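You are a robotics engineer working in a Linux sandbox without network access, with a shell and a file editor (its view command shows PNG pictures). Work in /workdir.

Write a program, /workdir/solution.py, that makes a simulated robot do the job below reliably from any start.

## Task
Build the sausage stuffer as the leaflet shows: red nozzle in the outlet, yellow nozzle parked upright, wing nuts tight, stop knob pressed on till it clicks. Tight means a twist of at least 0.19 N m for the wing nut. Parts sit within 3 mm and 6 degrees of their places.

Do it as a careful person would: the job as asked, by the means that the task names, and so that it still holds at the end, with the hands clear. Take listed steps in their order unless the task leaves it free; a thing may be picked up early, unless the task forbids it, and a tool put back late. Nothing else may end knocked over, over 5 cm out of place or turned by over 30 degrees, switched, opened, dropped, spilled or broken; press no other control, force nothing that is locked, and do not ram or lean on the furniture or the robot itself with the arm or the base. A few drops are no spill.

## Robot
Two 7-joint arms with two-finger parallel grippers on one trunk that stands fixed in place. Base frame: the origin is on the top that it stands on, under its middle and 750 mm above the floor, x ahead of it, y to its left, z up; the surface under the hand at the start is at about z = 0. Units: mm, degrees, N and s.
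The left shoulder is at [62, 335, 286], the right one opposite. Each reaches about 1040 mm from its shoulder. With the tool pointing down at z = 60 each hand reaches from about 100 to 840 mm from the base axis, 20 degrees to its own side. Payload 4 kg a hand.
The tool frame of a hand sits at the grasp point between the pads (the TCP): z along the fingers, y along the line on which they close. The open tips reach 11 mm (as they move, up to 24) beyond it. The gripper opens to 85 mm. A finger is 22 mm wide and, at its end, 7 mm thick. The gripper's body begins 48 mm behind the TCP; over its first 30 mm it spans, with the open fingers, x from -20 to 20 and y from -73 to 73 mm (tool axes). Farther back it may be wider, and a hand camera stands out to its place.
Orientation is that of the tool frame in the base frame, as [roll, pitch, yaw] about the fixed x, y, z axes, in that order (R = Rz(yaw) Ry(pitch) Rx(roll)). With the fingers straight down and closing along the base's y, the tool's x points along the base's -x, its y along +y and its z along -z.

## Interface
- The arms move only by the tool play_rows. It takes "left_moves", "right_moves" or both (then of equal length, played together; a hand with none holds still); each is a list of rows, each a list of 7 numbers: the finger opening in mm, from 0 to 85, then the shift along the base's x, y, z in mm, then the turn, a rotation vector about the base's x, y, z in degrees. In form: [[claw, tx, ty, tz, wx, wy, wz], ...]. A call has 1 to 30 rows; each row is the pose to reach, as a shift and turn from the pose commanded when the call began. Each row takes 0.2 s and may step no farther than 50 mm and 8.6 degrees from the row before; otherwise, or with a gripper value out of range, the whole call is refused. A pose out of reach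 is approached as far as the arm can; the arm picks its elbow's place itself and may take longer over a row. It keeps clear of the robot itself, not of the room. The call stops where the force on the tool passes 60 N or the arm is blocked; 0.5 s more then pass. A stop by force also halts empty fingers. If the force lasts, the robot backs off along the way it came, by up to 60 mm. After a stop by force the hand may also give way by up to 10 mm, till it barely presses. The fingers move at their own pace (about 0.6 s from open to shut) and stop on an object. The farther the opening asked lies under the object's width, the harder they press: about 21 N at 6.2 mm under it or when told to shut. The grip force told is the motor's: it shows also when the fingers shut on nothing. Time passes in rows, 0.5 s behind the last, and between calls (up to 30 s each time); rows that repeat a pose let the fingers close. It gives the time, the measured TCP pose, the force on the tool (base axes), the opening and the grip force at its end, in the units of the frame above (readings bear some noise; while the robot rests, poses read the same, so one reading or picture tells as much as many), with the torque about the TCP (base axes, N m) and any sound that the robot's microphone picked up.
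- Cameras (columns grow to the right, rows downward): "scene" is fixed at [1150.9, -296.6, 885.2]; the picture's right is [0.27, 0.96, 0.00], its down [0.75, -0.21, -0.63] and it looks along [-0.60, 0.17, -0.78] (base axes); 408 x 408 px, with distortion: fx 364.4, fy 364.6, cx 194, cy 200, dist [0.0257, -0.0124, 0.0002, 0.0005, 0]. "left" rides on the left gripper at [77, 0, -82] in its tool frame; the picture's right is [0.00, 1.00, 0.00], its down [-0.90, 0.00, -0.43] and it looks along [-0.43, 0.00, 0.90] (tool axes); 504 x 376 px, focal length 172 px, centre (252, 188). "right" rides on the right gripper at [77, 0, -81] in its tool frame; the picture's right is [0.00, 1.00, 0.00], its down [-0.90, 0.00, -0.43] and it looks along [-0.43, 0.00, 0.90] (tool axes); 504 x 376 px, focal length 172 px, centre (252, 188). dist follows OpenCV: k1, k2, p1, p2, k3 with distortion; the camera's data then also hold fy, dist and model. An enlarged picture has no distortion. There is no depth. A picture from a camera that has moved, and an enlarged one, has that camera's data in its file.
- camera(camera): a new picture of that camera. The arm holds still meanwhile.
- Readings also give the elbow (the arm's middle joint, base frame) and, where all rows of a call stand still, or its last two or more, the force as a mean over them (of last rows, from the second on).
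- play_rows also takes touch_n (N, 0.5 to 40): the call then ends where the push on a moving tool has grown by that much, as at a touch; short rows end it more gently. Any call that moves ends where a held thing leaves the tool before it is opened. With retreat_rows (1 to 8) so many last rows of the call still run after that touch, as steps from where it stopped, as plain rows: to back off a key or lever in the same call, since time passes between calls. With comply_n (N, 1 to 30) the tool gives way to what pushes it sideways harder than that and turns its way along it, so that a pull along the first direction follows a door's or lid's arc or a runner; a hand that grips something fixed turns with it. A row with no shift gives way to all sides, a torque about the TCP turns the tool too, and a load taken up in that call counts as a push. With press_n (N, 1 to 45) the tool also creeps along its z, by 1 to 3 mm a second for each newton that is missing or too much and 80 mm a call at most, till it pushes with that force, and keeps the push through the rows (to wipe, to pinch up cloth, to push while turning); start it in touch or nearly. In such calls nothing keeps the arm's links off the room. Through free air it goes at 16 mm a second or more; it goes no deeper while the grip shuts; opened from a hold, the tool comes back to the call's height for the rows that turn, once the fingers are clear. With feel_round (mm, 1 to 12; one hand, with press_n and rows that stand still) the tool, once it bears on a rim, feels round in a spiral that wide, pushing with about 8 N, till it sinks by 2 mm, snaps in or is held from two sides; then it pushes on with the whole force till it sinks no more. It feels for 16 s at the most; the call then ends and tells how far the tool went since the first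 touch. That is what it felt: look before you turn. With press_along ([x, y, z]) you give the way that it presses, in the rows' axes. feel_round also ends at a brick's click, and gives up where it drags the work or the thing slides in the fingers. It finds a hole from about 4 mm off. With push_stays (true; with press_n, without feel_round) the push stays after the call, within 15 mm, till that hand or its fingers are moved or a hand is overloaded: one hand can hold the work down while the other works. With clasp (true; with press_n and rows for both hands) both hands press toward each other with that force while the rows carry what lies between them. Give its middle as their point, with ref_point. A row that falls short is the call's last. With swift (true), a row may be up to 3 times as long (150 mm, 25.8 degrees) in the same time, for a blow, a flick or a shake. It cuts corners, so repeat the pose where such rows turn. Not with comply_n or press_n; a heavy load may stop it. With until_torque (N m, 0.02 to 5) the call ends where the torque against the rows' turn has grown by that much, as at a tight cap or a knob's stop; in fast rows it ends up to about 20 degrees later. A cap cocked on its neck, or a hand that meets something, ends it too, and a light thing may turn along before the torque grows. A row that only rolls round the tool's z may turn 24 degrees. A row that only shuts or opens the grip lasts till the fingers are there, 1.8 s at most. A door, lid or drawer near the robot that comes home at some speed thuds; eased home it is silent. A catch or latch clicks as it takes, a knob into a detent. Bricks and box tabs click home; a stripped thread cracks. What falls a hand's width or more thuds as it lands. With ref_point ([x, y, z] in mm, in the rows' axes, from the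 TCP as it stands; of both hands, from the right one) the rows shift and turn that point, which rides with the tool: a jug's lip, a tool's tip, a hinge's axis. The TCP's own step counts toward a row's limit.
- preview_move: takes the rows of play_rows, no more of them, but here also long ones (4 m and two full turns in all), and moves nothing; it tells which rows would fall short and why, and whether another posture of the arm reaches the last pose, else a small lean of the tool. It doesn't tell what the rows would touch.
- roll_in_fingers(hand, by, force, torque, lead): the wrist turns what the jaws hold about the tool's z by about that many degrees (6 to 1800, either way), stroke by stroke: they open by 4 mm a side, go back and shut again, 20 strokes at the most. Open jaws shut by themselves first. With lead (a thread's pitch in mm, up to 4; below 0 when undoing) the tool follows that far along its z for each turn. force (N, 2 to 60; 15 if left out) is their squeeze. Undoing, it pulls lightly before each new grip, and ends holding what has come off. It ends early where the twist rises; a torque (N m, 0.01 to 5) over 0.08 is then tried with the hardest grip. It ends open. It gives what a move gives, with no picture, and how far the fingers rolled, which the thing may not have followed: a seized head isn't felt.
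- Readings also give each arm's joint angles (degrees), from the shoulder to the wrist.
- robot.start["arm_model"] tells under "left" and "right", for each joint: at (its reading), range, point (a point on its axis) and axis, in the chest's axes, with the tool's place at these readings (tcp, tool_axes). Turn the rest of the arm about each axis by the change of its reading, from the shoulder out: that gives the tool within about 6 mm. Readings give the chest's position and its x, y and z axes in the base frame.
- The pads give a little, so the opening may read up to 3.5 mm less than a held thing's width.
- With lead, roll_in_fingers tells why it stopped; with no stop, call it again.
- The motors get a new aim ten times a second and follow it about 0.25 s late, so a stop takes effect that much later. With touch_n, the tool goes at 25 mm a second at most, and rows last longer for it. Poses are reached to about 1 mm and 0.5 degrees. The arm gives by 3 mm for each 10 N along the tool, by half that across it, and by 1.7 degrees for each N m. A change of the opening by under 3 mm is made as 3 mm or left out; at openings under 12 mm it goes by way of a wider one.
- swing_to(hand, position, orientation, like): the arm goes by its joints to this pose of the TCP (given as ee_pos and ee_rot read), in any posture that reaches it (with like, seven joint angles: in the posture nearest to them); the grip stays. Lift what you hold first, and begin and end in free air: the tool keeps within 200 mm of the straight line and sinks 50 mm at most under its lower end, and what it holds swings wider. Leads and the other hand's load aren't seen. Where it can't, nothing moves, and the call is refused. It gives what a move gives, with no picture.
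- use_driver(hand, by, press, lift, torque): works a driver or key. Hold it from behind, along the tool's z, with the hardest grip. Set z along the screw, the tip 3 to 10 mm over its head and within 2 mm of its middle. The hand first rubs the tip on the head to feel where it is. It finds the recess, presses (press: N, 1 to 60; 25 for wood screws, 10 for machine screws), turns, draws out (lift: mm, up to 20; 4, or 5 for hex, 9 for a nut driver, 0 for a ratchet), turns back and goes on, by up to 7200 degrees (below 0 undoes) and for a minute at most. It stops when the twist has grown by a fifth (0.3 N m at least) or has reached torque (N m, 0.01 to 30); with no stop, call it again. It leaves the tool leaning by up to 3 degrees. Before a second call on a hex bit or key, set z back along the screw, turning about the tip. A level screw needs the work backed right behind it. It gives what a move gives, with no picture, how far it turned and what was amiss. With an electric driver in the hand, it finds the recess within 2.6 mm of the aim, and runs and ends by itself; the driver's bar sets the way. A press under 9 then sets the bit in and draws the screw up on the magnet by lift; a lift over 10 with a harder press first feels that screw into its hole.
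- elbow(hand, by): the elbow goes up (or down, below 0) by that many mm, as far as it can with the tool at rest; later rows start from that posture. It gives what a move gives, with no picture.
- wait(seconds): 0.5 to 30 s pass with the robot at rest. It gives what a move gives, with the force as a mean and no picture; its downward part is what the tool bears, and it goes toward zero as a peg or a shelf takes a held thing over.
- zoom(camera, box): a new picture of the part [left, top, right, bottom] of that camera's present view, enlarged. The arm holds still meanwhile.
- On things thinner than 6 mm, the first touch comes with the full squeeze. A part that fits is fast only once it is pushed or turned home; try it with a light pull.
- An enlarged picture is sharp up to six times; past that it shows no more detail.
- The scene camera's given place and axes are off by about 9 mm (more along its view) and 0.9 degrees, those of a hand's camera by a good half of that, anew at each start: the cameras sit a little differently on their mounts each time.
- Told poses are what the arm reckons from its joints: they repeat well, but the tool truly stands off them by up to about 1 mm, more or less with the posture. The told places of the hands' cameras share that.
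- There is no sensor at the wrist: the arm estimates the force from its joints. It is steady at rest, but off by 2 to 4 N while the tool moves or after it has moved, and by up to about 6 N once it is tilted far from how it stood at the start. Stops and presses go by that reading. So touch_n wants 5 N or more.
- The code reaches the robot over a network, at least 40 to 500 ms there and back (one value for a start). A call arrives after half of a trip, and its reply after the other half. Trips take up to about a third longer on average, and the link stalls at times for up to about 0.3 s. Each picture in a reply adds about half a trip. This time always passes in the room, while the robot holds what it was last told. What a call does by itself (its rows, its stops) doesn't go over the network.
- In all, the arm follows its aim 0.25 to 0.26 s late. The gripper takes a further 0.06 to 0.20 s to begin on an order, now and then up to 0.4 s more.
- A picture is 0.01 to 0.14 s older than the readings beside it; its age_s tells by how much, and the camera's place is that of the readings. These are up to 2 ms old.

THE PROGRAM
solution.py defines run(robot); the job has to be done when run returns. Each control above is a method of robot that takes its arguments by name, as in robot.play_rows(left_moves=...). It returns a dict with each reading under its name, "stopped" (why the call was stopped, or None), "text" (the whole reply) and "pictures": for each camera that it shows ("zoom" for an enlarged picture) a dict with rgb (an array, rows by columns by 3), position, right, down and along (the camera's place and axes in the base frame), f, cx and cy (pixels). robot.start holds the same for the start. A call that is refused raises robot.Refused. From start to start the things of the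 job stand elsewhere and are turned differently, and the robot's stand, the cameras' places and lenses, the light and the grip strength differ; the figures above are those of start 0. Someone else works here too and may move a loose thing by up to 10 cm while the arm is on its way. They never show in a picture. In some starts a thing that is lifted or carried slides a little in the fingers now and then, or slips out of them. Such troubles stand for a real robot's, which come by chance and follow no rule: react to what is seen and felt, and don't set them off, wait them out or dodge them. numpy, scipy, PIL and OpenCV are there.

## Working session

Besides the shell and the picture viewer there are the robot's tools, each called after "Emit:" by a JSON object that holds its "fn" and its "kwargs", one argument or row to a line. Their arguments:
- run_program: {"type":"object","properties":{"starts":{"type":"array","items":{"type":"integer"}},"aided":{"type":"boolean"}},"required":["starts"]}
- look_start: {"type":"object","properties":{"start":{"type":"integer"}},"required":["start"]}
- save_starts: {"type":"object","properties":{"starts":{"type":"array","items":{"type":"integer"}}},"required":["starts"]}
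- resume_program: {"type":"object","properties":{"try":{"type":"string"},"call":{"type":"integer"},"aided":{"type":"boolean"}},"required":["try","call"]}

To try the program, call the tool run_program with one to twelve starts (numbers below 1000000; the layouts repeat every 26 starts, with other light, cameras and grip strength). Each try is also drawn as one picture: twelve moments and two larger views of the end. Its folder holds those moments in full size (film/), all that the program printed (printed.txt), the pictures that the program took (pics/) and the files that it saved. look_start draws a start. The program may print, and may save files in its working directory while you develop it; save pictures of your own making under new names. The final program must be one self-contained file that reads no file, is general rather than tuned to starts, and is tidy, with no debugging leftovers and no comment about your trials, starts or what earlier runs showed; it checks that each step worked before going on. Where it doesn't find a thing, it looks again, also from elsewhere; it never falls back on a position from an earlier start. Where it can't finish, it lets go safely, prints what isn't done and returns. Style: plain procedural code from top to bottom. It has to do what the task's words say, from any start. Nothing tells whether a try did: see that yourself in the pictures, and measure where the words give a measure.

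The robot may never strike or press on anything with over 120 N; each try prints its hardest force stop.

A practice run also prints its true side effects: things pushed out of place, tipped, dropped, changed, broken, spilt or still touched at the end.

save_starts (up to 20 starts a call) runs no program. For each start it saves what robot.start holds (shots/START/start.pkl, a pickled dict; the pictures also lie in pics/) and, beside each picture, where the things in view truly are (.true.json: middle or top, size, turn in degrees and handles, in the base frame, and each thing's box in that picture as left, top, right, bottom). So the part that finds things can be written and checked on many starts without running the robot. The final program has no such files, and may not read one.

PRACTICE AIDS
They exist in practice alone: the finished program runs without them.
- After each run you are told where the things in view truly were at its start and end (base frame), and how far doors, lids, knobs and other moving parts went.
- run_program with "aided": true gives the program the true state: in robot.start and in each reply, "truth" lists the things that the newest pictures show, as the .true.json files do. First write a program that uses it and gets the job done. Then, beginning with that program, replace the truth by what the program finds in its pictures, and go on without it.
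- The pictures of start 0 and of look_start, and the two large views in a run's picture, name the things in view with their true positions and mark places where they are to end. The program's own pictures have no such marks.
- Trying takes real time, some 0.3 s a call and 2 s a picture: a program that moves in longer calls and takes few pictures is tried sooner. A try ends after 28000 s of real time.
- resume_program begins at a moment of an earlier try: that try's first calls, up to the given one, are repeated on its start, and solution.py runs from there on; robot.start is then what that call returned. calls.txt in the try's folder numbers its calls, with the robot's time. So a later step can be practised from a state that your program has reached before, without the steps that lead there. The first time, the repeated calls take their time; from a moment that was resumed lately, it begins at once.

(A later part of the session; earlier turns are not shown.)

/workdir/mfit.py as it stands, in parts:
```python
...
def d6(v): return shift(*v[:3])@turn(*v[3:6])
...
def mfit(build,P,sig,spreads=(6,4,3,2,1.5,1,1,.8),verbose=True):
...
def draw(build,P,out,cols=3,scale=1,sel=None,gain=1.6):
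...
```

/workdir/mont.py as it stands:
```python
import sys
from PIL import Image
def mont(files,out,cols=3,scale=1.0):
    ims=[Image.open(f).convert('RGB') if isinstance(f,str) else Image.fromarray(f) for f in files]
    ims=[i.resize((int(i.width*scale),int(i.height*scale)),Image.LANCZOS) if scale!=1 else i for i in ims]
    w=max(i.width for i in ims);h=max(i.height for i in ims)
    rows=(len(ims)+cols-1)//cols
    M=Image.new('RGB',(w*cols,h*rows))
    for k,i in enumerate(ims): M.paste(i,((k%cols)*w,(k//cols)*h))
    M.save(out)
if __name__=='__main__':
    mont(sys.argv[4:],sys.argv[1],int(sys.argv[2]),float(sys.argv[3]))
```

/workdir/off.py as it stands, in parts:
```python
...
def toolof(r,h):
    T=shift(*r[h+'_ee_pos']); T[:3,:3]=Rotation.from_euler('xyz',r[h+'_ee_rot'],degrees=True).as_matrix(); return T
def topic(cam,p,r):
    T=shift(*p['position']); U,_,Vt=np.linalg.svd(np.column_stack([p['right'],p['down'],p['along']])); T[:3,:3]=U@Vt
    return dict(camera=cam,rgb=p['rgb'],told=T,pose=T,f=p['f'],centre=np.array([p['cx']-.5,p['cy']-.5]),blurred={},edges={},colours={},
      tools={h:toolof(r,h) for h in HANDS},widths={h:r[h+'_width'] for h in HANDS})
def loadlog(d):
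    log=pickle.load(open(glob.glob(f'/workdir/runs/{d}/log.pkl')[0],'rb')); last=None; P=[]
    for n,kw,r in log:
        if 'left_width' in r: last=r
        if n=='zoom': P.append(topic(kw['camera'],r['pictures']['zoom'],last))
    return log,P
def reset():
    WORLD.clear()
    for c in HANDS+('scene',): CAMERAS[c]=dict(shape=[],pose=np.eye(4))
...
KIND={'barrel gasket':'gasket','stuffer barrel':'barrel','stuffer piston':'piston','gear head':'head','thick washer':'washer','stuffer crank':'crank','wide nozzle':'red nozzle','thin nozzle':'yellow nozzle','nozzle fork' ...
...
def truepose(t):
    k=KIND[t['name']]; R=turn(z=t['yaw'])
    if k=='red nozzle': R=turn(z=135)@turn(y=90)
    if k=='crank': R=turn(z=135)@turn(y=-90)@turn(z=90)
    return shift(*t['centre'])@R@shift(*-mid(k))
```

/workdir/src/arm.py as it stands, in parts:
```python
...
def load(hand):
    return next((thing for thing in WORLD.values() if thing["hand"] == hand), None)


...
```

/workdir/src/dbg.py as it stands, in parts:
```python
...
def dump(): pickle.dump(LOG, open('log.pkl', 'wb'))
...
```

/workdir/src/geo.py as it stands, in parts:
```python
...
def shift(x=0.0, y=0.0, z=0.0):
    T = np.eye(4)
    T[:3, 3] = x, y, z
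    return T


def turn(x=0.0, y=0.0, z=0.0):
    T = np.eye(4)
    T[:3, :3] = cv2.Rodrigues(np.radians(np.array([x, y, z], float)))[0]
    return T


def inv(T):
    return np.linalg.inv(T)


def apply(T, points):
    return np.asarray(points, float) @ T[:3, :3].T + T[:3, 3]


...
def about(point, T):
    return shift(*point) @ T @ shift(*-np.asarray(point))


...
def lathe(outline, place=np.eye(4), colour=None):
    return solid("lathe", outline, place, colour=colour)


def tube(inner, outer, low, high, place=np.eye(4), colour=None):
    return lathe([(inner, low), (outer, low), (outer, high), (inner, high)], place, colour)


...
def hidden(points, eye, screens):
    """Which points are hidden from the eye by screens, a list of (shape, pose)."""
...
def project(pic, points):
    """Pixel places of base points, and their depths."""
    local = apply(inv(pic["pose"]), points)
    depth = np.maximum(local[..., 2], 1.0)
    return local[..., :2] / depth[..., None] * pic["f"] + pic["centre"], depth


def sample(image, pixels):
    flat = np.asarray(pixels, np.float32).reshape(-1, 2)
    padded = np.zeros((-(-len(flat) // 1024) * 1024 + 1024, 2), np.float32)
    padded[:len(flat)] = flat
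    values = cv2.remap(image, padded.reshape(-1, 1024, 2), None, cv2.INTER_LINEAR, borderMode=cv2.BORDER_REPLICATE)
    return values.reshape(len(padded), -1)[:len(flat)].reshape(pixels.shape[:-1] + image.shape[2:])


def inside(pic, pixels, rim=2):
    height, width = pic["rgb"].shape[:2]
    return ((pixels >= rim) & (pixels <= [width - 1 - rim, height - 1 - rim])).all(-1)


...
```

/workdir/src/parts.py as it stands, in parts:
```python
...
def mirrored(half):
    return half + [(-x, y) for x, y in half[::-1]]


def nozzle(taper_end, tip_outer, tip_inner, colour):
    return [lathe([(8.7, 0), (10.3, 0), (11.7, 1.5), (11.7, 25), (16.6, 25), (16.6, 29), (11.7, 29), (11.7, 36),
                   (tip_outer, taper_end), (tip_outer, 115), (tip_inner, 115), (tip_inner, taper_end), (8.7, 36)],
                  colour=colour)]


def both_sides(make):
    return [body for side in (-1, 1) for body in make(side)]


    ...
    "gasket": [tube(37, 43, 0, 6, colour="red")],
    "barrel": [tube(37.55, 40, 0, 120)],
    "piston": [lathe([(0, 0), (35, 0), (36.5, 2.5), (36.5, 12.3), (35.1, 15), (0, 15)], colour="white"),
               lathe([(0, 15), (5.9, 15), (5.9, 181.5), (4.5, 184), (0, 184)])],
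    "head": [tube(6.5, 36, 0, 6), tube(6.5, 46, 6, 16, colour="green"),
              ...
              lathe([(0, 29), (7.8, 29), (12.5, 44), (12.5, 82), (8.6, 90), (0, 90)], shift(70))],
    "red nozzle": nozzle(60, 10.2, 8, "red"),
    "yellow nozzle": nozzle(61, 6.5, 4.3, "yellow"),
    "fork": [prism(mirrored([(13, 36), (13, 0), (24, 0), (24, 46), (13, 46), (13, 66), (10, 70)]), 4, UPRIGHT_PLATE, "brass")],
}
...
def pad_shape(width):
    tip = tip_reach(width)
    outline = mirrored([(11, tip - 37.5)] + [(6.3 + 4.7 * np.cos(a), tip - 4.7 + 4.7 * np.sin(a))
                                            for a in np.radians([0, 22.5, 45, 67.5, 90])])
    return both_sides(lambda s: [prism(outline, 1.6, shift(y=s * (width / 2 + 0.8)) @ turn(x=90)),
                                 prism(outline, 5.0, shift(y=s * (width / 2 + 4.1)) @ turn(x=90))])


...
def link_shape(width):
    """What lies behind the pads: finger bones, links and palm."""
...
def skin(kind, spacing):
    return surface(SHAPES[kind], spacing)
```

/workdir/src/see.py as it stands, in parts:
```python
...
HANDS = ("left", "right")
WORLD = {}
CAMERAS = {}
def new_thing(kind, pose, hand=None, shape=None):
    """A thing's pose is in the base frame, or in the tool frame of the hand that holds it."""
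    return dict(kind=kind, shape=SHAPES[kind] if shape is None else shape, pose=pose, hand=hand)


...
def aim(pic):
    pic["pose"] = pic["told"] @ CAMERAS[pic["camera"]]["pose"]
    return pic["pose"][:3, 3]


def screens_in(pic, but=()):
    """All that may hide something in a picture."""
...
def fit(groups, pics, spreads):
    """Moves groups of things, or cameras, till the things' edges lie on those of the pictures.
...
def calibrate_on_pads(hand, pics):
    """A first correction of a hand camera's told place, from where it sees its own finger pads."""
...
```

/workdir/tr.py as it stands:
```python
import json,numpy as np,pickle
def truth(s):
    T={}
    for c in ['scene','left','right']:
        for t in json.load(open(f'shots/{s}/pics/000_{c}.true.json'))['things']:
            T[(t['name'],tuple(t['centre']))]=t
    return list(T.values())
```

```bash
cd /workdir; cat > nt.sh <<'EOF'
#!/bin/bash
sed -e 's/stopped in row \([0-9]*\) (\([a-z]*\) hand): the force on the tool changed by as much as was asked[^|]*/TOUCH r\1 /' -e 's/stopped in row \([0-9]*\) (\([a-z]*\) hand): the torque grew[^|]*/TORQUE r\1 /' -e 's/  */ /g' "$@"
EOF
chmod +x nt.sh; ./nt.sh runs/013_start20/notes.txt | grep -v ' off \[' | sed -n '6,200p' | cut -c1-140; echo; ./nt.sh runs/014_start20/notes.txt | grep -v ' off \[' | cut -c1-150
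```

```text
[202 408s] align nut inhand [-0.07 -0.06 0.3 ] [0.01 0.01 0. ] bed [ 0.09 -0.11 -0.01 -0.02 -0.01 -0.01] agr 0.76 0.86
[204 413s] play_rows TOUCH r13 
[204 413s] push False at [-0.06 0.11 -3.6 ] df [ 0.2 -1.3 1.7] w 17.90
[204 413s] touch tcp [ 0.33 -66.21 222.92] F [-0.8 0. 1.3] T [0.01, -0.24, 0.3] w 17.90 J7 54.60
[206 418s] first nut [ 0.56 -66.39 196.58 0.07 0.05 80.03] agr 0.69 rel -0.00
[208 428s] stroke -179 t0 0.02 tcp [ 0.61 -66.78 223.72] F [-0.5 -0.2 0.1] T [-0.18, -0.23, 0.18] w 17.90 J7 -63.00
[209 428s] s nut [ 0.51 -66.5 196.36 -0.13 0.14 -99.09] agr 0.69 rel 179.82
[211 437s] stroke 179 t0 0.25 tcp [ 0.68 -66.85 223.42] F [-1.3 -1.3 0.2] T [-0.03, -0.45, 0.08] w 17.90 J7 -63.80
[213 445s] stroke 179 t0 0.24 tcp [ 0.19 -66.78 223.92] F [ 0.8 -0.1 -1.6] T [-0.35, -0.19, 0.16] w 17.90 J7 -63.60
[215 453s] stroke -179 t0 0.11 tcp [ 0.33 -66.49 224.72] F [-0.7 -2.1 -0.2] T [-0.19, -0.4, 0.1] w 17.90 J7 -63.80
[216 453s] s nut [ 0.46 -66.77 194.38 0.16 0.25 80.4 ] agr 0.70 rel 0.22
[218 463s] stroke 179 t0 0.29 tcp [ 0.26 -66.56 221.72] F [-1.3 -1.7 0.3] T [-0.38, -0.2, 0.13] w 17.90 J7 -63.80
[220 472s] stroke 179 t0 0.32 tcp [ 0.61 -66.63 221.72] F [-1.2 -2. 0.6] T [-0.26, -0.29, 0.29] w 17.90 J7 -63.70
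[222 480s] stroke -179 t0 0.28 tcp [ 0.96 -66.7 222.62] F [-2.2 1.4 -1.3] T [-0.27, -0.12, 0.15] w 17.90 J7 -63.30
[223 480s] s nut [ 0.56 -66.82 192.3 -0.17 0.1 -99.5 ] agr 0.72 rel -179.67
[225 490s] stroke 179 t0 0.22 tcp [ 0.05 -66.63 219.42] F [-1.2 -1.8 -2.2] T [-0.25, -0.17, 0.15] w 17.90 J7 -63.30
[227 499s] stroke -179 t0 0.17 tcp [ 0.54 -66.56 219.62] F [-1.6 -1.9 -0.3] T [-0.22, -0.4, 0.16] w 17.90 J7 -63.20
[229 507s] stroke -179 t0 0.11 tcp [ 0.4 -66.56 219.32] F [-2.8 -3.1 -0.6] T [-0.04, -0.57, -0.03] w 17.90 J7 -63.00
[230 507s] s nut [ 0.69 -66.79 190.3 0.09 0.1 79.28] agr 0.73 rel 1.14
[232 516s] stroke -179 t0 0.14 tcp [ 0.33 -66.77 217.62] F [-1.7 -3.2 0. ] T [-0.14, -0.36, 0.11] w 17.90 J7 -63.00
[233 516s] s nut [ 0.86 -66.73 189.75 -0.05 0.12 -100.29] agr 0.72 rel -179.28
[235 525s] play_rows TORQUE r6 
[235 525s] stroke -106 t0 0.18 tcp [ 0.47 -66.77 216.52] F [-2.7 -0.6 -0.2] T [-0.02, -0.44, 0.04] w 17.30 J7 -14.30
[236 525s] s nut [ 0.49 -66.81 189.92 -0.33 0.17 -179.18] agr 0.69 rel -27.19
[238 531s] play_rows TORQUE r4 
[238 531s] stroke -43 t0 0.34 tcp [ 0.75 -66.35 218.52] F [-0.3 0.1 -0.8] T [-0.24, -0.01, -0.03] w 16.80 J7 -24.20
[239 531s] s nut [ 0.49 -66.8 190.07 0.35 -0.09 158.3 ] agr 0.69 rel -21.17
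[241 536s] play_rows TORQUE r3 
[241 536s] stroke -34 t0 0.08 tcp [ -0.31 -66.99 218.92] F [-1.1 2. 0.4] T [-0.34, -0.25, 0.2] w 16.30 J7 -32.70
[242 536s] s nut [ 0.49 -66.63 189.85 0.27 -0.05 147.26] agr 0.70 rel -22.73
[244 544s] play_rows TORQUE r3 
[244 544s] stroke -33 t0 0.25 tcp [ 0.68 -66.7 218.22] F [ 0.3 2.4 -0.7] T [-0.24, -0.4, 0.4] w 17.30 J7 106.90
[245 544s] s nut [ 0.32 -66.51 189.97 0.2 -0.09 140.92] agr 0.72 rel 153.01
[247 550s] play_rows TORQUE r3 
[247 550s] stroke -33 t0 0.23 tcp [ 0.68 -66.56 218.12] F [ 1. 2.9 -0.3] T [-0.08, -0.23, 0.39] w 17.30 J7 109.60
[248 550s] s nut [ 0.39 -66.54 189.81 0.3 -0.09 136.79] agr 0.75 rel 150.63
[250 554s] checkpoint both cpu 4
[252 559s] over nut [ 0.36 65.47 190.6 0.09 0.02 82.57] agr 0.76 rel 84.36
[254 572s] play_rows TORQUE r19 
[254 572s] stroke -136 t0 0.07 tcp [ -0.1 64.89 218.24] F [-1. 1.9 -1.2] T [-0.25, -0.37, 0.3] w 17.30 J7 -53.00
[255 573s] rest tcp [ -0.1 64.89 218.24] F [-0.5 1.7 -0.8] T [-0.26, -0.41, 0.3] w 17.30 J7 -53.00
[256 573s] nut [ 0.06 65.14 190.03 0.1 0.15 -26.37] agr 0.65 rel 152.00
[257 575s] open tcp [ -0.1 64.89 218.24] F [-0.9 2.2 -0.9] T [-0.24, -0.28, 0.29] w 44.00 J7 -53.40
[259 577s] head head moved [ 0.22 1.67 -0.04] [-0.16 0.21 -0.16] agr 0.59 bed [ 1.22 -0.95 169.57 0.25 0.05 -0.02]
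[261 582s] over nut [ 0.41 -66.57 189.94 0.22 -0.17 136.53] agr 0.75 rel 33.79
[263 589s] play_rows TORQUE r6 
[263 589s] stroke -30 t0 0.16 tcp [ 0.4 -66.56 217.72] F [-1. 1. -0.1] T [-0.21, -0.19, 0.52] w 17.30 J7 83.10
[264 591s] rest tcp [ 0.4 -66.56 217.72] F [-0.6 0.9 0.2] T [-0.31, 0.0, 0.47] w 17.30 J7 82.90
[265 591s] nut [ 0.46 -66.36 189.53 0.44 -0.15 136.33] agr 0.76 rel 149.29
[266 593s] open tcp [ 0.47 -66.49 217.62] F [-1.4 1.1 0.7] T [-0.17, -0.14, -0.03] w 44.50 J7 82.20
[268 595s] head head moved [ 0.24 -0.99 -0.28] [-0.06 -0.05 -0.01] agr 0.62 bed [ 0.35 -0.42 169.29 0.26 0.12 -0.04]
[270 601s] over nut [ 0.33 65.45 190.18 0.14 0.13 -26.47] agr 0.71 rel -166.61
[272 607s] play_rows TORQUE r8 
[272 607s] stroke -49 t0 0.14 tcp [ 0.46 65.17 219.04] F [-3.6 1. -0.5] T [-0.19, -0.67, 0.26] w 17.30 J7 -73.50
[273 609s] rest tcp [ 0.46 65.17 219.04] F [-3.3 1.6 -0.5] T [-0.19, -0.67, 0.33] w 17.30 J7 -73.40
[274 609s] nut [ 0.25 65.1 190.05 0.18 0.23 -47.96] agr 0.67 rel 151.59
[275 611s] open tcp [ 0.39 65.24 219.04] F [-3.1 1.1 -0.5] T [-0.18, -0.66, 0.18] w 44.00 J7 -73.40
[277 613s] head head moved [-0.21 1.11 0.24] [0.06 0.03 0.03] agr 0.65 bed [ 1.29 -1.05 169.53 0.24 0.06 -0.01]
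[277 613s] checkpoint tight cpu 7
[279 618s] hover knob moved [ 0.44 -0.06 -0.17] [0.08 0.01 0. ] agr 0.64 bed [-162.28 96.71 -0.32 -0.03 -0.06 62.13]
[282 622s] at knob moved [-0.41 0.26 -0.13] [-0.03 -0.17 -0. ] agr 0.58 bed [-161.81 96.81 -0.46 -0.05 0.11 62.12]
[284 625s] width 25.60 31.30 [-1.8 1.3 0.6]
[286 628s] lifted 25.60 [-2. 1.9 -3. ]
[288 635s] align knob inhand [-0.12 0.36 0.12] [ 0.09 -0.12 -0. ] bed [-0.5 0.08 0.02 -0.09 -0.01 -0.22] agr 0.53 0.81
[290 636s] align knob inhand [0.3 0.32 0.08] [-0.1 0.17 0. ] bed [-0.13 -0.23 0.09 -0.01 0.02 -0.02] agr 0.56 0.84
[292 643s] play_rows TOUCH r21 
[292 643s] push False at [ 0.64 -0.22 7.76] df [ 0.2 -0.2 3.6] w 25.60
[293 646s] play_rows TOUCH r9 
[293 646s] push False at [ 0.89 -0.72 7.66] df [-0.4 -0.6 -2.1] w 25.60
[294 648s] play_rows TOUCH r8 
[294 648s] push False at [ 0.89 -0.72 7.56] df [-1.3 0.9 -0.5] w 25.60
[297 651s] check knob moved [-0.32 1.34 0.12] [-0.18 0.19 -0. ] agr 0.66 bed [ 1.47 -1.18 235.81 0.01 -0.11 150.26]
[300 662s] play_rows TOUCH r20 
[300 662s] press 6 tcp [ 0.78 -1.27 286.66] F [-3. 1. 0.7] T [-0.15, -0.33, 0.19] w 0.00 J7 -16.60
[301 664s] press 10 tcp [ 1.2 -1.41 286.46] F [-2.7 -0.6 8.5] T [-0.23, -0.37, 0.18] w 0.00 J7 -17.00
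[302 665s] press 10 tcp [ 1.2 -1.41 286.46] F [-2.7 -0.6 8.4] T [-0.22, -0.38, 0.17] w 0.00 J7 -17.00
[305 668s] check knob moved [-0.25 1.25 0.2 ] [-0.08 0.13 0. ] agr 0.64 bed [ 1.93 -1.64 236.12 -0.01 -0.19 150.26]
[305 668s] checkpoint knob cpu 9
[307 673s] hover crank moved [ 4.18 -2.47 -0.04] [ 0.01 -0. -4.23] agr 0.03 bed [-201.69 -177.38 11.61 -70.98 -66.51 66.32]
[310 676s] at crank moved [-0.32 -0.85 0.14] [-0.03 0. 1.48] agr 0.05 bed [-202.08 -176.55 11.74 -70.28 -67.6 67.41]
[312 680s] width 0.00 25.30 [-3.8 2.5 0.2]
[314 683s] lifted 0.00 [-1.7 0.7 -1.2]
[316 689s] align crank inhand [ 0.87 -0.3 -1.86] [-0.97 -0.51 -0.17] bed [-0.09 -0.04 -0.4 0.04 -0.02 0.02] agr 0.10 0.66
[318 691s] align crank inhand [-0.41 0.05 0.42] [-0.22 0.33 -0.44] bed [ 0.49 0.03 -0.11 0.04 -0.02 0.08] agr 0.04 0.67
[320 695s] play_rows TOUCH r6 
[320 695s] push False at [-33.38 -0.01 -0.54] df [ 0.4 -2.1 -2.4] w 0.00
[321 696s] play_rows TOUCH r3 
[321 696s] push False at [-33.54 0.01 0.24] df [ 0.8 0.1 -1.3] w 0.00
[321 696s] checkpoint crank in cpu 11
[326 703s] checkpoint crank cpu 11

[131 240s] hover red nozzle moved [ 0.77 -0.35 -0.21] [-0.42 -0.42 -0. ] agr 0.86 bed [ 270.03 -155.09 20.7 -127.92 -0.12 -126.59]
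[134 244s] at red nozzle moved [ 0.12 -0.37 0.2 ] [0.12 0.12 0.03] agr 0.88 bed [ 269.69 -154.91 20.89 -127.73 -0.15 -126.76]
[136 247s] width 22.10 30.60 [-3.3 0.6 -1.1]
[138 251s] lifted 22.10 [-1.1 -0.3 -2.8]
[140 256s] align red nozzle inhand [ 1.78 0.08 -2.21] [-0. -0.45 0.01] bed [-0.4 -0.23 0.15 0. -0. 0.02] agr 0.79 0.65
[142 258s] align red nozzle inhand [ 0.76 -0.04 -0.17] [0. 0.06 0.05] bed [-0.1 0.04 -0.19 0. 0.01 0.04] agr 0.81 0.69
[144 262s] play_rows TOUCH r9 
[144 262s] push False at [22.91 -0.47 1.37] df [-1. -1. -0.1] w 22.10
[145 266s] play_rows TOUCH r15 
[145 266s] push False at [ 3.09 -0.07 0.48] df [-1.4 3.9 3. ] w 22.10
[146 267s] push True at [ 1.66 -0.3 0.46] df [-1.9 1.9 2.1] w 22.10
[149 271s] check red nozzle moved [-0.34 0.03 0.02] [-1.71 -1.73 0.44] agr 0.87 bed [ 60.36 0.22 35.02 -121.65 15.81 -116.48]
[150 271s] bed bed moved [ 1.21 -1.66 0.25] [ 0.02 -0.02 -0.17] agr 0.61 bed [ 0. 0. -0. -0. -0. -0.]
[150 271s] checkpoint red cpu 3
[152 275s] hover fork moved [0.02 1.07 1.17] [1.63 1.48 0. ] agr 0.84 bed [ 112.72 -169.82 -0.14 -0.11 -2.2 0.18]
[155 279s] at fork moved [-0.41 0.29 -0.41] [0.58 0.58 0.09] agr 0.84 bed [ 113.22 -169.74 -0.55 -0.12 -3.02 0.28]
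[157 282s] width 25.90 30.70 [-0.1 3.1 -0.8]
[159 285s] lifted 25.90 [-0.5 3.4 -2. ]
[161 290s] align fork inhand [-1.04 0.13 -0.48] [ 0.61 -2.29 0.59] bed [ 2.1 -0.13 1.83 0.06 -0.15 0.14] agr 0.77 0.54
[163 292s] align fork inhand [-0.17 -0.1 0.22] [ 0.16 -0.21 0.34] bed [ 0.05 -0.07 0.23 0. -0.07 0.02] agr 0.75 0.53
[165 301s] play_rows TOUCH r30 
[165 301s] push False at [0.56 0.26 3.1 ] df [ 0.5 -1.7 3.1] w 25.90
[168 304s] check fork moved [-2.21 2.6 -0.72] [-0.57 -0.31 3.9 ] agr 0.50 bed [95.8 -0.28 10.27 0.2 0.62 3.99]
[168 304s] checkpoint fork cpu 5
[170 311s] hover yellow nozzle moved [0.5 0.75 0.12] [-0.05 0.02 0. ] agr 0.84 bed [209.85 27.98 -3.65 0.11 0.23 62.03]
[173 314s] at yellow nozzle moved [-0.01 0.1 0.35] [ 0.04 -0.03 0. ] agr 0.84 bed [209.93 27.92 -3.3 0.06 0.25 62.03]
[175 318s] width 12.80 30.70 [-1. 0.8 0.4]
[177 321s] lifted 12.80 [-2.2 -0.4 -1.9]
[179 328s] align yellow nozzle inhand [ 2.29 -0.21 -4.46] [-0.34 0.11 -0. ] bed [-0.9 0.16 -1.55 -0. 0. -0.07] agr 0.82 0.51
[181 330s] align yellow nozzle inhand [ 0.14 -0.34 0.03] [ 0.22 0.49 -0. ] bed [-0.27 -0.2 -0.47 -0.02 -0.03 -0.04] agr 0.81 0.46
[183 334s] play_rows TOUCH r10 
[183 334s] push False at [0.62 0.23 6.84] df [0.6 0.5 3.5] w 12.80
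[186 338s] check yellow nozzle moved [-1.1 0.68 3.89] [-0.35 -0.41 0. ] agr 0.87 bed [ 73.77 -59.9 14.88 -0.84 -0.07 -179.85]
[186 338s] checkpoint yellow nozzle cpu 8
```

```bash
cd /workdir
grep -h -i -E "sound|click|microphone" runs/013_start20/notes.txt runs/014_start20/notes.txt | head; python3 - <<'EOF'
import pickle
for d in ('013','014'):
    log=pickle.load(open(f'/workdir/runs/{d}_start20/log.pkl','rb'))
    print(set(k for n,kw,r in log for k in r if not k.startswith(('left','right')) and 'times' not in k))
EOF
python3 mont.py /tmp/a.png 3 1.05 runs/010_start20/o_0038* runs/014_start20/o_0173* runs/014_start20/o_0181* runs/014_start20/o_0142* runs/014_start20/o_0149* runs/014_start20/o_0150* runs/014_start20/o_0163* runs/014_start20/o_0168* runs/013_start20/o_0305*
```

```text
{'chest position', 'stopped in row 6 (right hand)', 'text', 'stopped in row 4 (right hand)', 'stopped in row 13 (right hand)', 'stopped in row 3 (right hand)', 'stopped in row 8 (right hand)', 'stopped in row 19 (right hand)', 'chest axes', 'stopped in row 21 (right hand)', 'clock', 'stopped in row 9 (right hand)', 'stopped in row 20 (right hand)', 'stopped', 'pictures'}
{'chest position', 'text', 'stopped in row 15 (right hand)', 'chest axes', 'stopped in row 9 (right hand)', 'clock', 'stopped in row 30 (right hand)', 'stopped in row 10 (right hand)', 'stopped', 'pictures'}
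```

View /tmp/a.png

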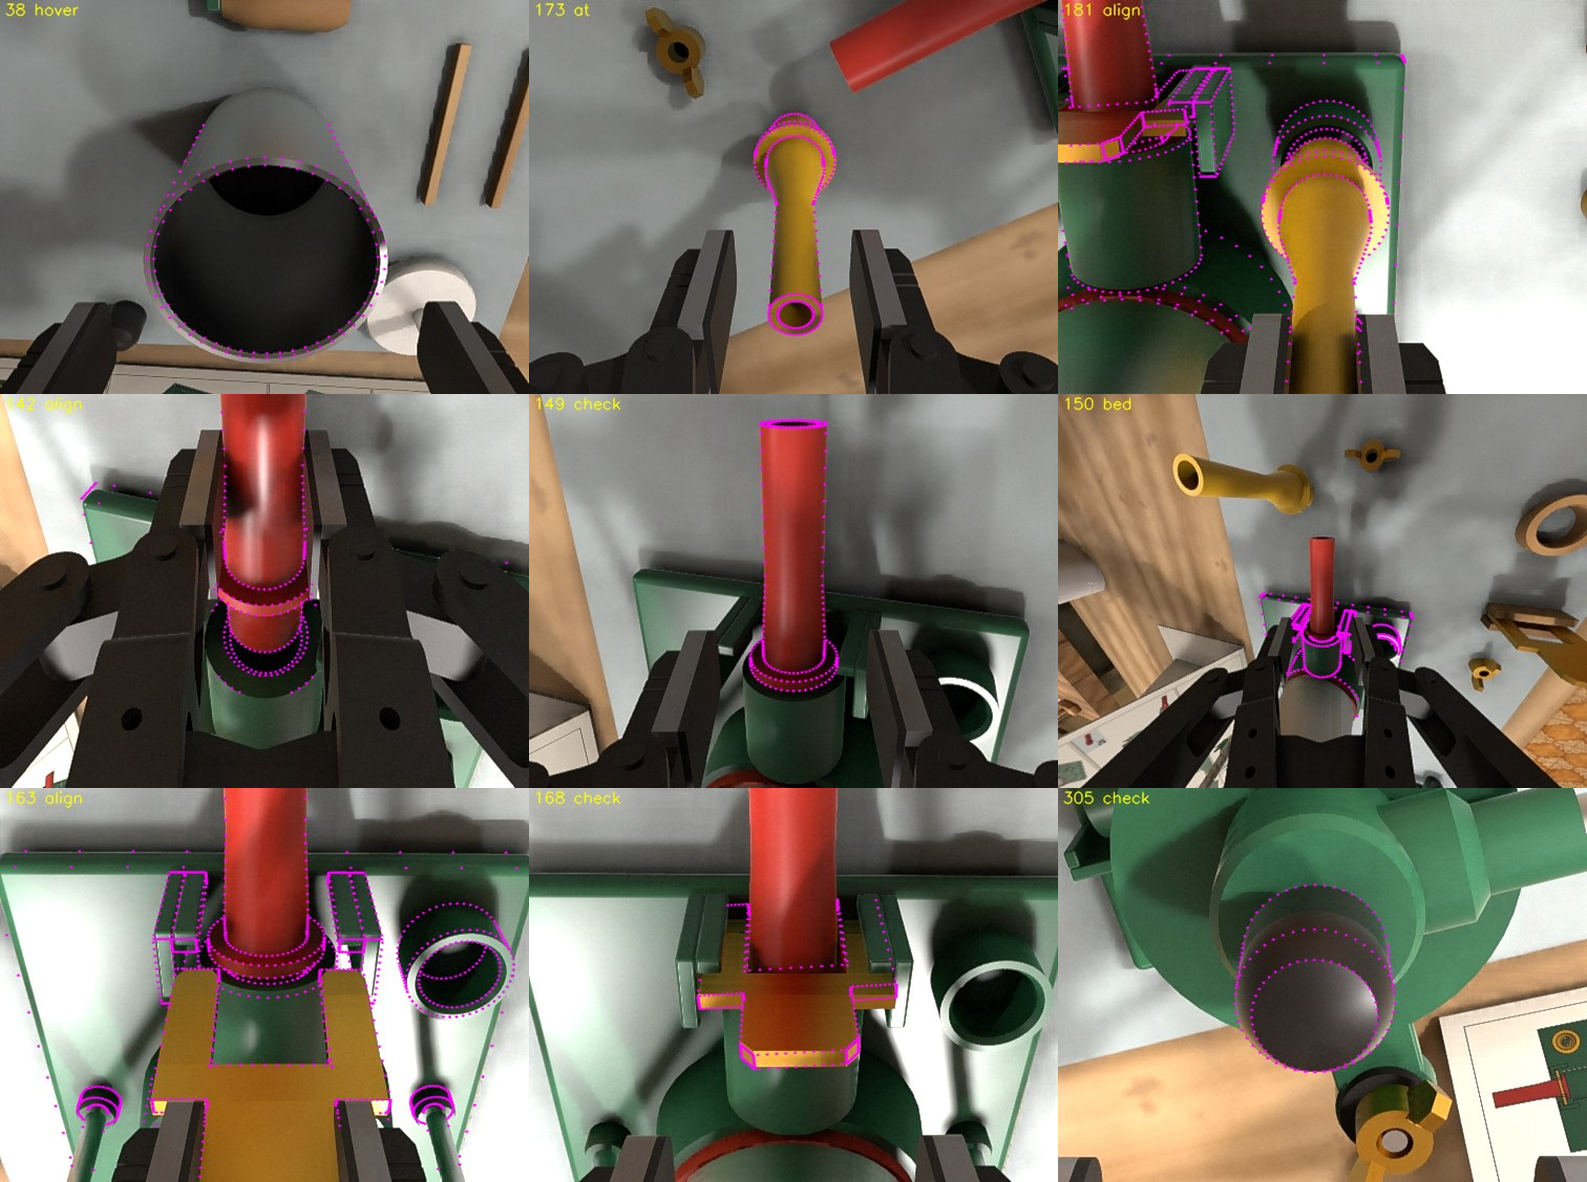

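```bash
cd /workdir && cat > m2.py <<'EOF'
# refine shapes on logged pictures with known poses
import os; os.environ['SRC']='geo parts see'
from off import *
import mfit as M
def pics_of(run,first):
    log=pickle.load(open(f'runs/{run}/log.pkl','rb')); last=None; P={}; R={}
    for i,(n,kw,r) in enumerate(log):
        if 'left_width' in r: last=r
        R[first+i+1]=last
        if n=='zoom' and last: P[first+i+1]=topic(kw['camera'],r['pictures']['zoom'],last)
    return P,R
reset()
w,cams,st,_=pickle.load(open('runs/010_start20/cp_cal.pkl','rb')); CAMERAS.update(cams)
A,RA=pics_of('010_start20',0); Bp,RB=pics_of('014_start20',129); Cp,RC=pics_of('013_start20',187)
def occ(p): return [(pad_shape(round(p['widths']['right'],1))+link_shape(round(p['widths']['right'])),p['tools']['right'])]
def refine(kind,make,P0,sig,P,R,rest,held,close,T0,psig,extra=[],out=None):
    P0=dict(P0,T=np.zeros(6),H=np.zeros(6),J=np.zeros((len(rest+held),3)))
    sig=dict(sig,T=psig,H=[.15,.4,.15,.4,.4,.2],J=.15)
    def build(Q):
        T=shift(*Q['T'][:3])@about(T0[:3,3],turn(*Q['T'][3:]))@T0; s=make(Q); out=[]
        for j,i in enumerate(rest+held):
            p=P[i]; TT=T if i in rest else p['tools']['right']@M.d6(Q['H'])@inv(toolof(R[close],'right'))@T
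            out.append((p,shift(*Q['J'][j]*(i in rest))@p['told']@CAMERAS['right']['pose'],s,TT,occ(p)+extra))
        return out
    Q=M.mfit(build,P0,sig,spreads=(3,2,1.5,1,1))
    if out: M.draw(build,Q,out,len(rest+held),1)
    return Q
if __name__=='__main__':
    up=[1,1,.1,.1,.1,0]
    g=lambda Q,k: float(Q[k])
    refine('barrel',lambda Q:[tube(g(Q,'ri'),g(Q,'ro'),0,g(Q,'h'))],dict(ri=37.5,ro=40,h=120),dict(ri=.5,ro=.5,h=.5),A,RA,[38,41],[47,49],43,shift(656,-227,12.5),up,out='/tmp/b.png')
    refine('piston',lambda Q:[lathe([(0,0),(g(Q,'r0'),0),(g(Q,'r'),g(Q,'z1')),(g(Q,'r'),g(Q,'z2')),(g(Q,'r3'),g(Q,'z3')),(0,g(Q,'z3'))]),lathe([(0,g(Q,'z3')),(g(Q,'q'),g(Q,'z3')),(g(Q,'q'),g(Q,'z4')),(g(Q,'q2'),g(Q,'h')),(0,g(Q,'h'))])],
       dict(r0=35,r=36.5,z1=2.5,z2=12.3,r3=35.1,z3=15,q=5.9,z4=181.5,q2=4.5,h=184),dict(r=.3,z1=1,z2=1,r3=.5,z3=.5,q=.3,z4=1,q2=.5,h=.3),A,RA,[56,59],[65,67],61,shift(661.6,-371.2,12.5),up)
    def noz(Q): return [lathe([(8.7,0),(10.3,0),(g(Q,'s'),1.5),(g(Q,'s'),g(Q,'f0')),(g(Q,'f'),g(Q,'f0')),(g(Q,'f'),g(Q,'f1')),(g(Q,'n'),g(Q,'f1')),(g(Q,'n'),g(Q,'t0')),(g(Q,'m'),g(Q,'t1')),(g(Q,'o'),115),(g(Q,'i'),115),(g(Q,'i'),60),(8.7,36)])]
    sg=dict(s=.3,f0=.5,f=.3,f1=.5,n=.5,t0=3,m=.5,t1=3,o=.5,i=.5)
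    refine('y',noz,dict(s=11.7,f0=25,f=16.6,f1=29,n=11.7,t0=36,m=6.5,t1=61,o=6.5,i=4.3),sg,Bp,RB,[170,173],[179,181],175,shift(292.4,64.6,12.5),up,out='/tmp/y.png')
    refine('r',noz,dict(s=11.7,f0=25,f=16.6,f1=29,n=11.7,t0=36,m=10.2,t1=60,o=10.2,i=8),sg,Bp,RB,[131,134],[140,142],136,shift(379.4,236.4,34)@turn(z=135)@turn(y=90),[1,1,.3,.5,.5,.5],out='/tmp/r.png')
    mont(['/tmp/b.png','/tmp/y.png','/tmp/r.png'],'/tmp/a.png',1,.8)
EOF
python3 m2.py
```

```text
q 0.75 rms 0.45
ri=37.89~0.09; ro=40.21~0.09; h=120.45~0.19; T=[0.34, -0.19, 0.02, 0.04, -0.09, 0.0]; H=[0.05, 0.4, -0.19, 0.14, -0.1, 0.0]; J=[[0.09, 0.08, 0.07], [-0.02, -0.07, 0.06], [0.0, 0.0, 0.0], [0.0, 0.0, 0.0]]
q 0.77 rms 0.44
r=36.31~0.14; z1=2.8~0.84; z2=12.3~0.99; r3=36.11~0.10; z3=14.8~0.44; q=5.82~0.08; z4=180.94~0.69; q2=4.4~0.14; h=184.19~0.26; T=[0.42, -0.54, 0.01, -0.08, -0.04, 0.0]; H=[0.02, -0.37, -0.04, 0.14, 0.39, -0.0]; J=[[0.08, 0.08, -0.01], [-0.04, -0.03, 0.02], [0.0, 0.0, 0.0], [0.0, 0.0, 0.0]]
q 0.8 rms 0.45
s=12.09~0.14; f0=25.31~0.34; f=17.06~0.05; f1=29.29~0.27; n=11.83~0.06; t0=39.07~0.72; m=6.39~0.08; t1=61.19~0.79; o=6.4~0.06; i=4.54~0.08; T=[-0.26, 0.2, 0.02, -0.01, 0.02, 0.0]; H=[-0.01, -0.42, -0.05, 0.04, 0.3, 0.0]; J=[[-0.08, 0.01, 0.07], [0.07, 0.04, -0.07], [0.0, 0.0, 0.0], [0.0, 0.0, 0.0]]
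q 0.83 rms 0.45
s=11.96~0.10; f0=25.21~0.21; f=16.86~0.09; f1=29.6~0.18; n=11.84~0.08; t0=33.69~1.95; m=10.38~0.11; t1=57.7~2.09; o=10.09~0.15; i=8.45~0.21; T=[0.0, 0.52, -0.04, -0.1, -0.1, 0.02]; H=[-0.08, -0.07, -0.14, 0.02, -0.54, 0.01]; J=[[0.02, -0.16, 0.14], [0.03, 0.09, 0.01], [0.0, 0.0, 0.0], [0.0, 0.0, 0.0]]
```

View /tmp/a.png

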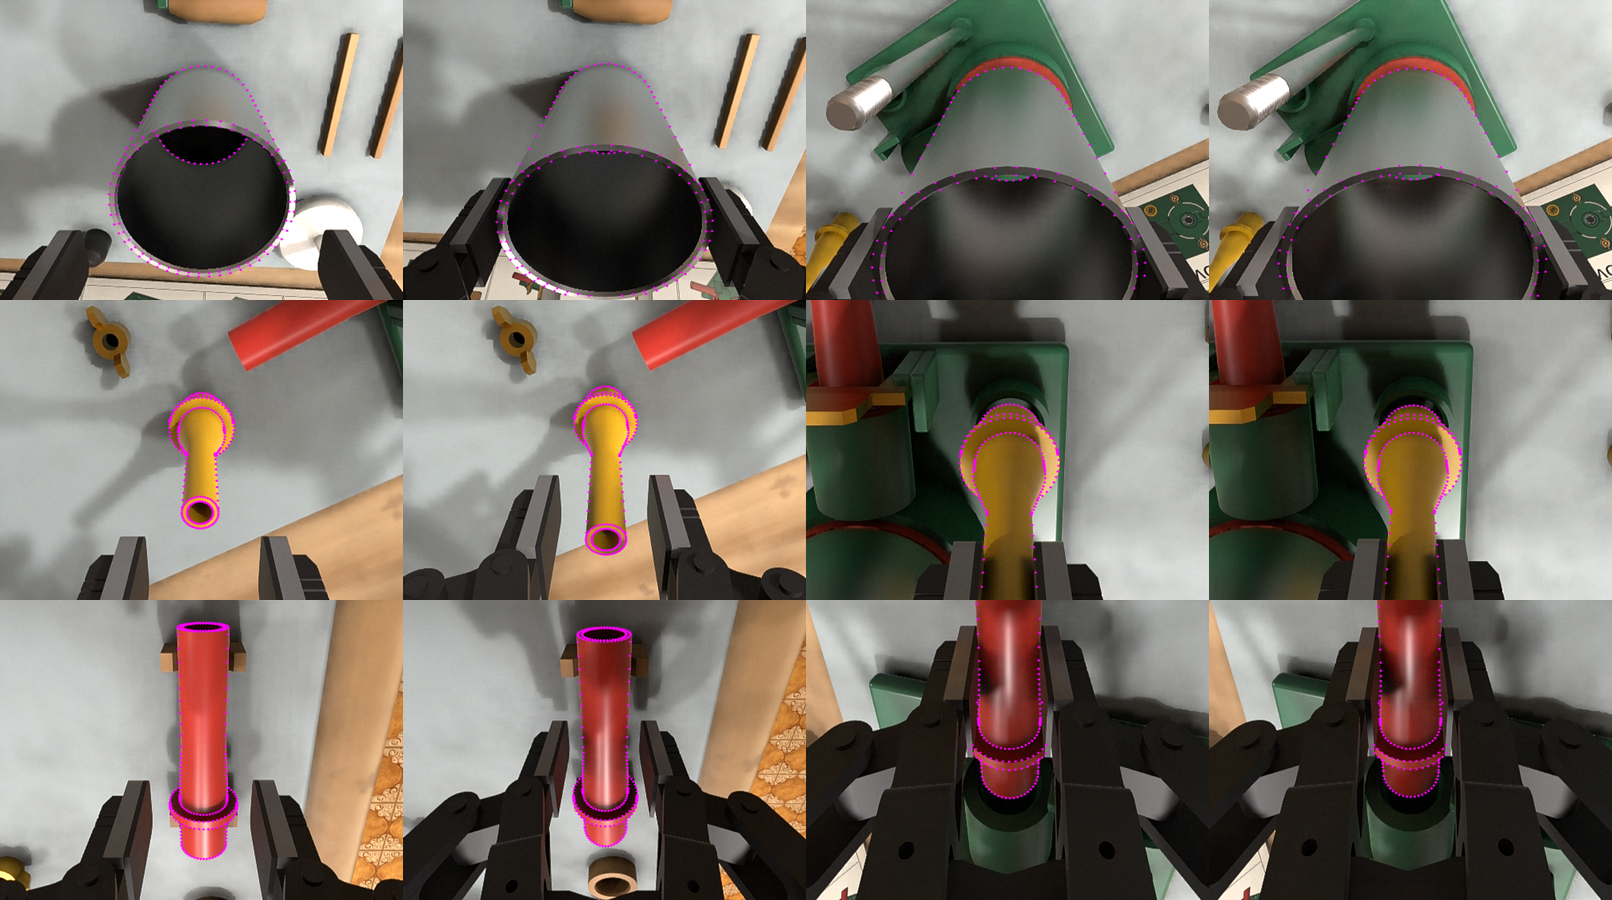

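```bash
cd /workdir && python3 - <<'EOF'
s=open('src/parts.py').read()
a=s.index('def nozzle('); b=s.index('def both_sides')
s=s[:a]+'''def nozzle(outer, inner, colour):
    return [lathe([(8.7, 0), (10.3, 0), (11.9, 1.5), (11.9, 25.2), (16.9, 25.2), (16.9, 29.4), (11.8, 29.4), (11.8, 38),
                   (outer, 60), (outer, 115), (inner, 115), (inner, 60), (8.7, 38)], colour=colour)]


'''+s[b:]
s=s.replace('nozzle(60, 10.2, 8, "red")','nozzle(10.25, 8.4, "red")').replace('nozzle(61, 6.5, 4.3, "yellow")','nozzle(6.4, 4.5, "yellow")')
s=s.replace('tube(37.55, 40, 0, 120)','tube(37.75, 40.1, 0, 120.2)')
s=s.replace('[(0, 0), (35, 0), (36.5, 2.5), (36.5, 12.3), (35.1, 15), (0, 15)]','[(0, 0), (35, 0), (36.3, 2.5), (36.2, 14.9), (0, 14.9)]')
s=s.replace('[(0, 15), (5.9, 15), (5.9, 181.5), (4.5, 184), (0, 184)]','[(0, 14.9), (5.85, 14.9), (5.85, 181), (4.4, 184.1), (0, 184.1)]')
s=s.replace('mirrored([(13, 36), (13, 0), (24, 0), (24, 46), (13, 46), (13, 66), (10, 70)])','mirrored([(13, 36), (13, 3), (15.5, 0), (21.5, 0), (24, 3), (24, 46), (13, 46), (13, 66), (10, 70)])')
open('src/parts.py','w').write(s)
EOF
cat > t3.py <<'EOF'
import os; os.environ['SRC']='geo parts see'
from off import *
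from tr import truth
CAL={}
D={}
for s in [0,2,5,12,13,16,19,22,25]:
    reset(); log,P=loadlog(f'009_start{s}'); n={}
    for t in truth(s):
        k=KIND[t['name']]; n[k]=n.get(k,0)+1
        WORLD[k+str(n[k])]=dict(new_thing(k,truepose(t)),tilt=t['tilt'])
    bed=WORLD['bed1']; bed['pose'][2,3]=12; WORLD['board1']['pose']=bed['pose'].copy()
    pr=calibrate_on_pads('right',P[1:3]); pl=calibrate_on_pads('left',P[8:10]); cam=[1,1,1,.5,.5,.5]
    fit([([bed],[5,5,1,.1,.1,2]),([CAMERAS['right']],cam),([CAMERAS['left']],cam),([pr],[.05]*6),([pl],[.05]*6)],P[:10],(2,1,.5,.25,.15))
    CAL[s]=({h:CAMERAS[h]['pose'] for h in HANDS},bed['pose'])
    for i in (0,3,4,6):
        pic=P[i]; eye=aim(pic); L=np.log(cv2.GaussianBlur(pic['rgb'].astype(np.float32),(0,0),.8)+5)
        def vals(W,scr):
            px,_=project(pic,W); ok=inside(pic,px); ok[ok]=~hidden(W[ok],eye,scr); return sample(L,px[ok])
        scr=screens_in(pic)
        g=np.array(list(product(range(-420,440,12),range(-205,120,12),[.5]))); ref=np.median(vals(apply(bed['pose'],g),scr),0)
        def add(c,v):
            if len(v): v=v-ref; D.setdefault(c,[]).append(np.column_stack([v[:,0]-v[:,1],v[:,2]-v[:,1],v.mean(1)]))
        add('board',vals(apply(bed['pose'],g),scr))
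        add('table',vals(apply(bed['pose'],np.array(list(product(range(-440,440,6),[-225,-232,140,150],[-11.5])))),scr))
        for t in WORLD.values():
            if t['kind'] in('board','leaflet') or (t['tilt'] and t['kind'] in('nut','knob','barrel')): continue
            p,c=skin(t['kind'],2.5); 
            for col in set(c):
                W=apply(t['pose'],p[c==col]); 
                # keep points well inside the outline
                add(t['kind']+':'+col,vals(W,scr))
    print(s,np.exp(ref).round())
pickle.dump(CAL,open('cal009.pkl','wb'))
for c,v in D.items():
    m=np.array([np.median(x,0) for x in v if len(x)>10]); v=np.concatenate(v)
    print('%22s'%c,*[np.percentile(v[:,k],[10,30,50,70,90]) for k in range(3)],'| sd of medians',m.std(0))
EOF
python3 t3.py
```

```text
0 [ 98. 103. 102.]
2 [ 99. 104. 109.]
5 [118. 124. 123.]
12 [ 98. 101.  99.]
13 [114. 118. 120.]
16 [100. 109. 109.]
19 [106. 112. 112.]
22 [ 98.  98. 100.]
25 [136. 143. 144.]
                 board [-0.01 -0.01 -0.    0.    0.02] [-0.01 -0.   -0.    0.    0.01] [-0.32 -0.08 -0.    0.05  0.12] | sd of medians [0. 0. 0.]
                 table [0.23 0.24 0.25 0.26 0.28] [-0.35 -0.31 -0.29 -0.28 -0.26] [-0.49 -0.35 -0.27 -0.18 -0.06] | sd of medians [0.01 0.01 0.04]
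            gasket:red [0.32 0.52 0.66 0.76 0.83] [-0.2  -0.15 -0.12 -0.08 -0.03] [-0.99 -0.6  -0.41 -0.35 -0.22] | sd of medians [0.04 0.01 0.03]
               barrel: [-0.01  0.    0.01  0.03  0.07] [-0.07 -0.05 -0.03 -0.02 -0.  ] [-1.43 -1.19 -0.89 -0.47 -0.21] | sd of medians [0.02 0.01 0.22]
               piston: [0.05 0.07 0.08 0.12 0.21] [-0.22 -0.1  -0.07 -0.05 -0.03] [-0.71 -0.48 -0.31 -0.1   0.17] | sd of medians [0.02 0.02 0.07]
          piston:white [0.03 0.05 0.06 0.07 0.07] [-0.05 -0.04 -0.04 -0.03 -0.02] [-0.58  0.07  0.33  0.43  0.49] | sd of medians [0.01 0.   0.04]
          washer:black [0.01 0.02 0.06 0.1  0.23] [-0.23 -0.05 -0.02 -0.01  0.  ] [-1.23 -1.06 -0.94 -0.76 -0.46] | sd of medians [0.02 0.01 0.12]
                crank: [0.12 0.19 0.27 0.31 0.33] [-0.4  -0.37 -0.31 -0.2  -0.12] [-0.6  -0.46 -0.36 -0.25 -0.16] | sd of medians [0.01 0.01 0.02]
           crank:green [-0.47 -0.35 -0.25 -0.16 -0.07] [-0.27 -0.22 -0.17 -0.11 -0.05] [-1.49 -0.87 -0.67 -0.47 -0.21] | sd of medians [0.06 0.03 0.17]
            knob:black [-0.01  0.    0.01  0.04  0.08] [-0.05 -0.02 -0.01 -0.    0.01] [-1.55 -1.21 -0.89 -0.63 -0.38] | sd of medians [0.01 0.01 0.18]
                  bed: [-0.4  -0.19 -0.04  0.09  0.11] [-0.25 -0.17 -0.1  -0.04 -0.02] [-1.19 -0.92 -0.7  -0.45 -0.18] | sd of medians [0.03 0.02 0.17]
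             bed:green [-0.62 -0.51 -0.42 -0.29 -0.11] [-0.33 -0.29 -0.26 -0.2  -0.08] [-1.51 -1.11 -0.9  -0.72 -0.35] | sd of medians [0.14 0.06 0.08]
                 head: [-0.04  0.02  0.05  0.08  0.14] [-0.2  -0.08 -0.05 -0.02 -0.  ] [-0.65 -0.47 -0.35 -0.23  0.04] | sd of medians [0.05 0.06 0.14]
            head:green [-0.59 -0.51 -0.47 -0.37 -0.18] [-0.32 -0.3  -0.28 -0.24 -0.12] [-1.25 -0.97 -0.85 -0.75 -0.59] | sd of medians [0.05 0.01 0.05]
        red nozzle:red [0.49 0.78 1.02 1.15 1.22] [-0.23 -0.19 -0.16 -0.1  -0.04] [-0.92 -0.8  -0.72 -0.63 -0.46] | sd of medians [0.07 0.03 0.09]
  yellow nozzle:yellow [0.18 0.24 0.27 0.29 0.31] [-1.33 -1.1  -0.86 -0.63 -0.39] [-0.72 -0.45 -0.32 -0.22 -0.08] | sd of medians [0.02 0.16 0.09]
            fork:brass [0.19 0.26 0.3  0.33 0.4 ] [-0.87 -0.69 -0.46 -0.38 -0.25] [-1.11 -0.84 -0.7  -0.55 -0.32] | sd of medians [0.02 0.15 0.11]
             nut:brass [0.11 0.23 0.3  0.37 0.46] [-1.06 -0.82 -0.64 -0.42 -0.18] [-1.37 -1.05 -0.78 -0.54 -0.19] | sd of medians [0.08 0.2  0.3 ]
```

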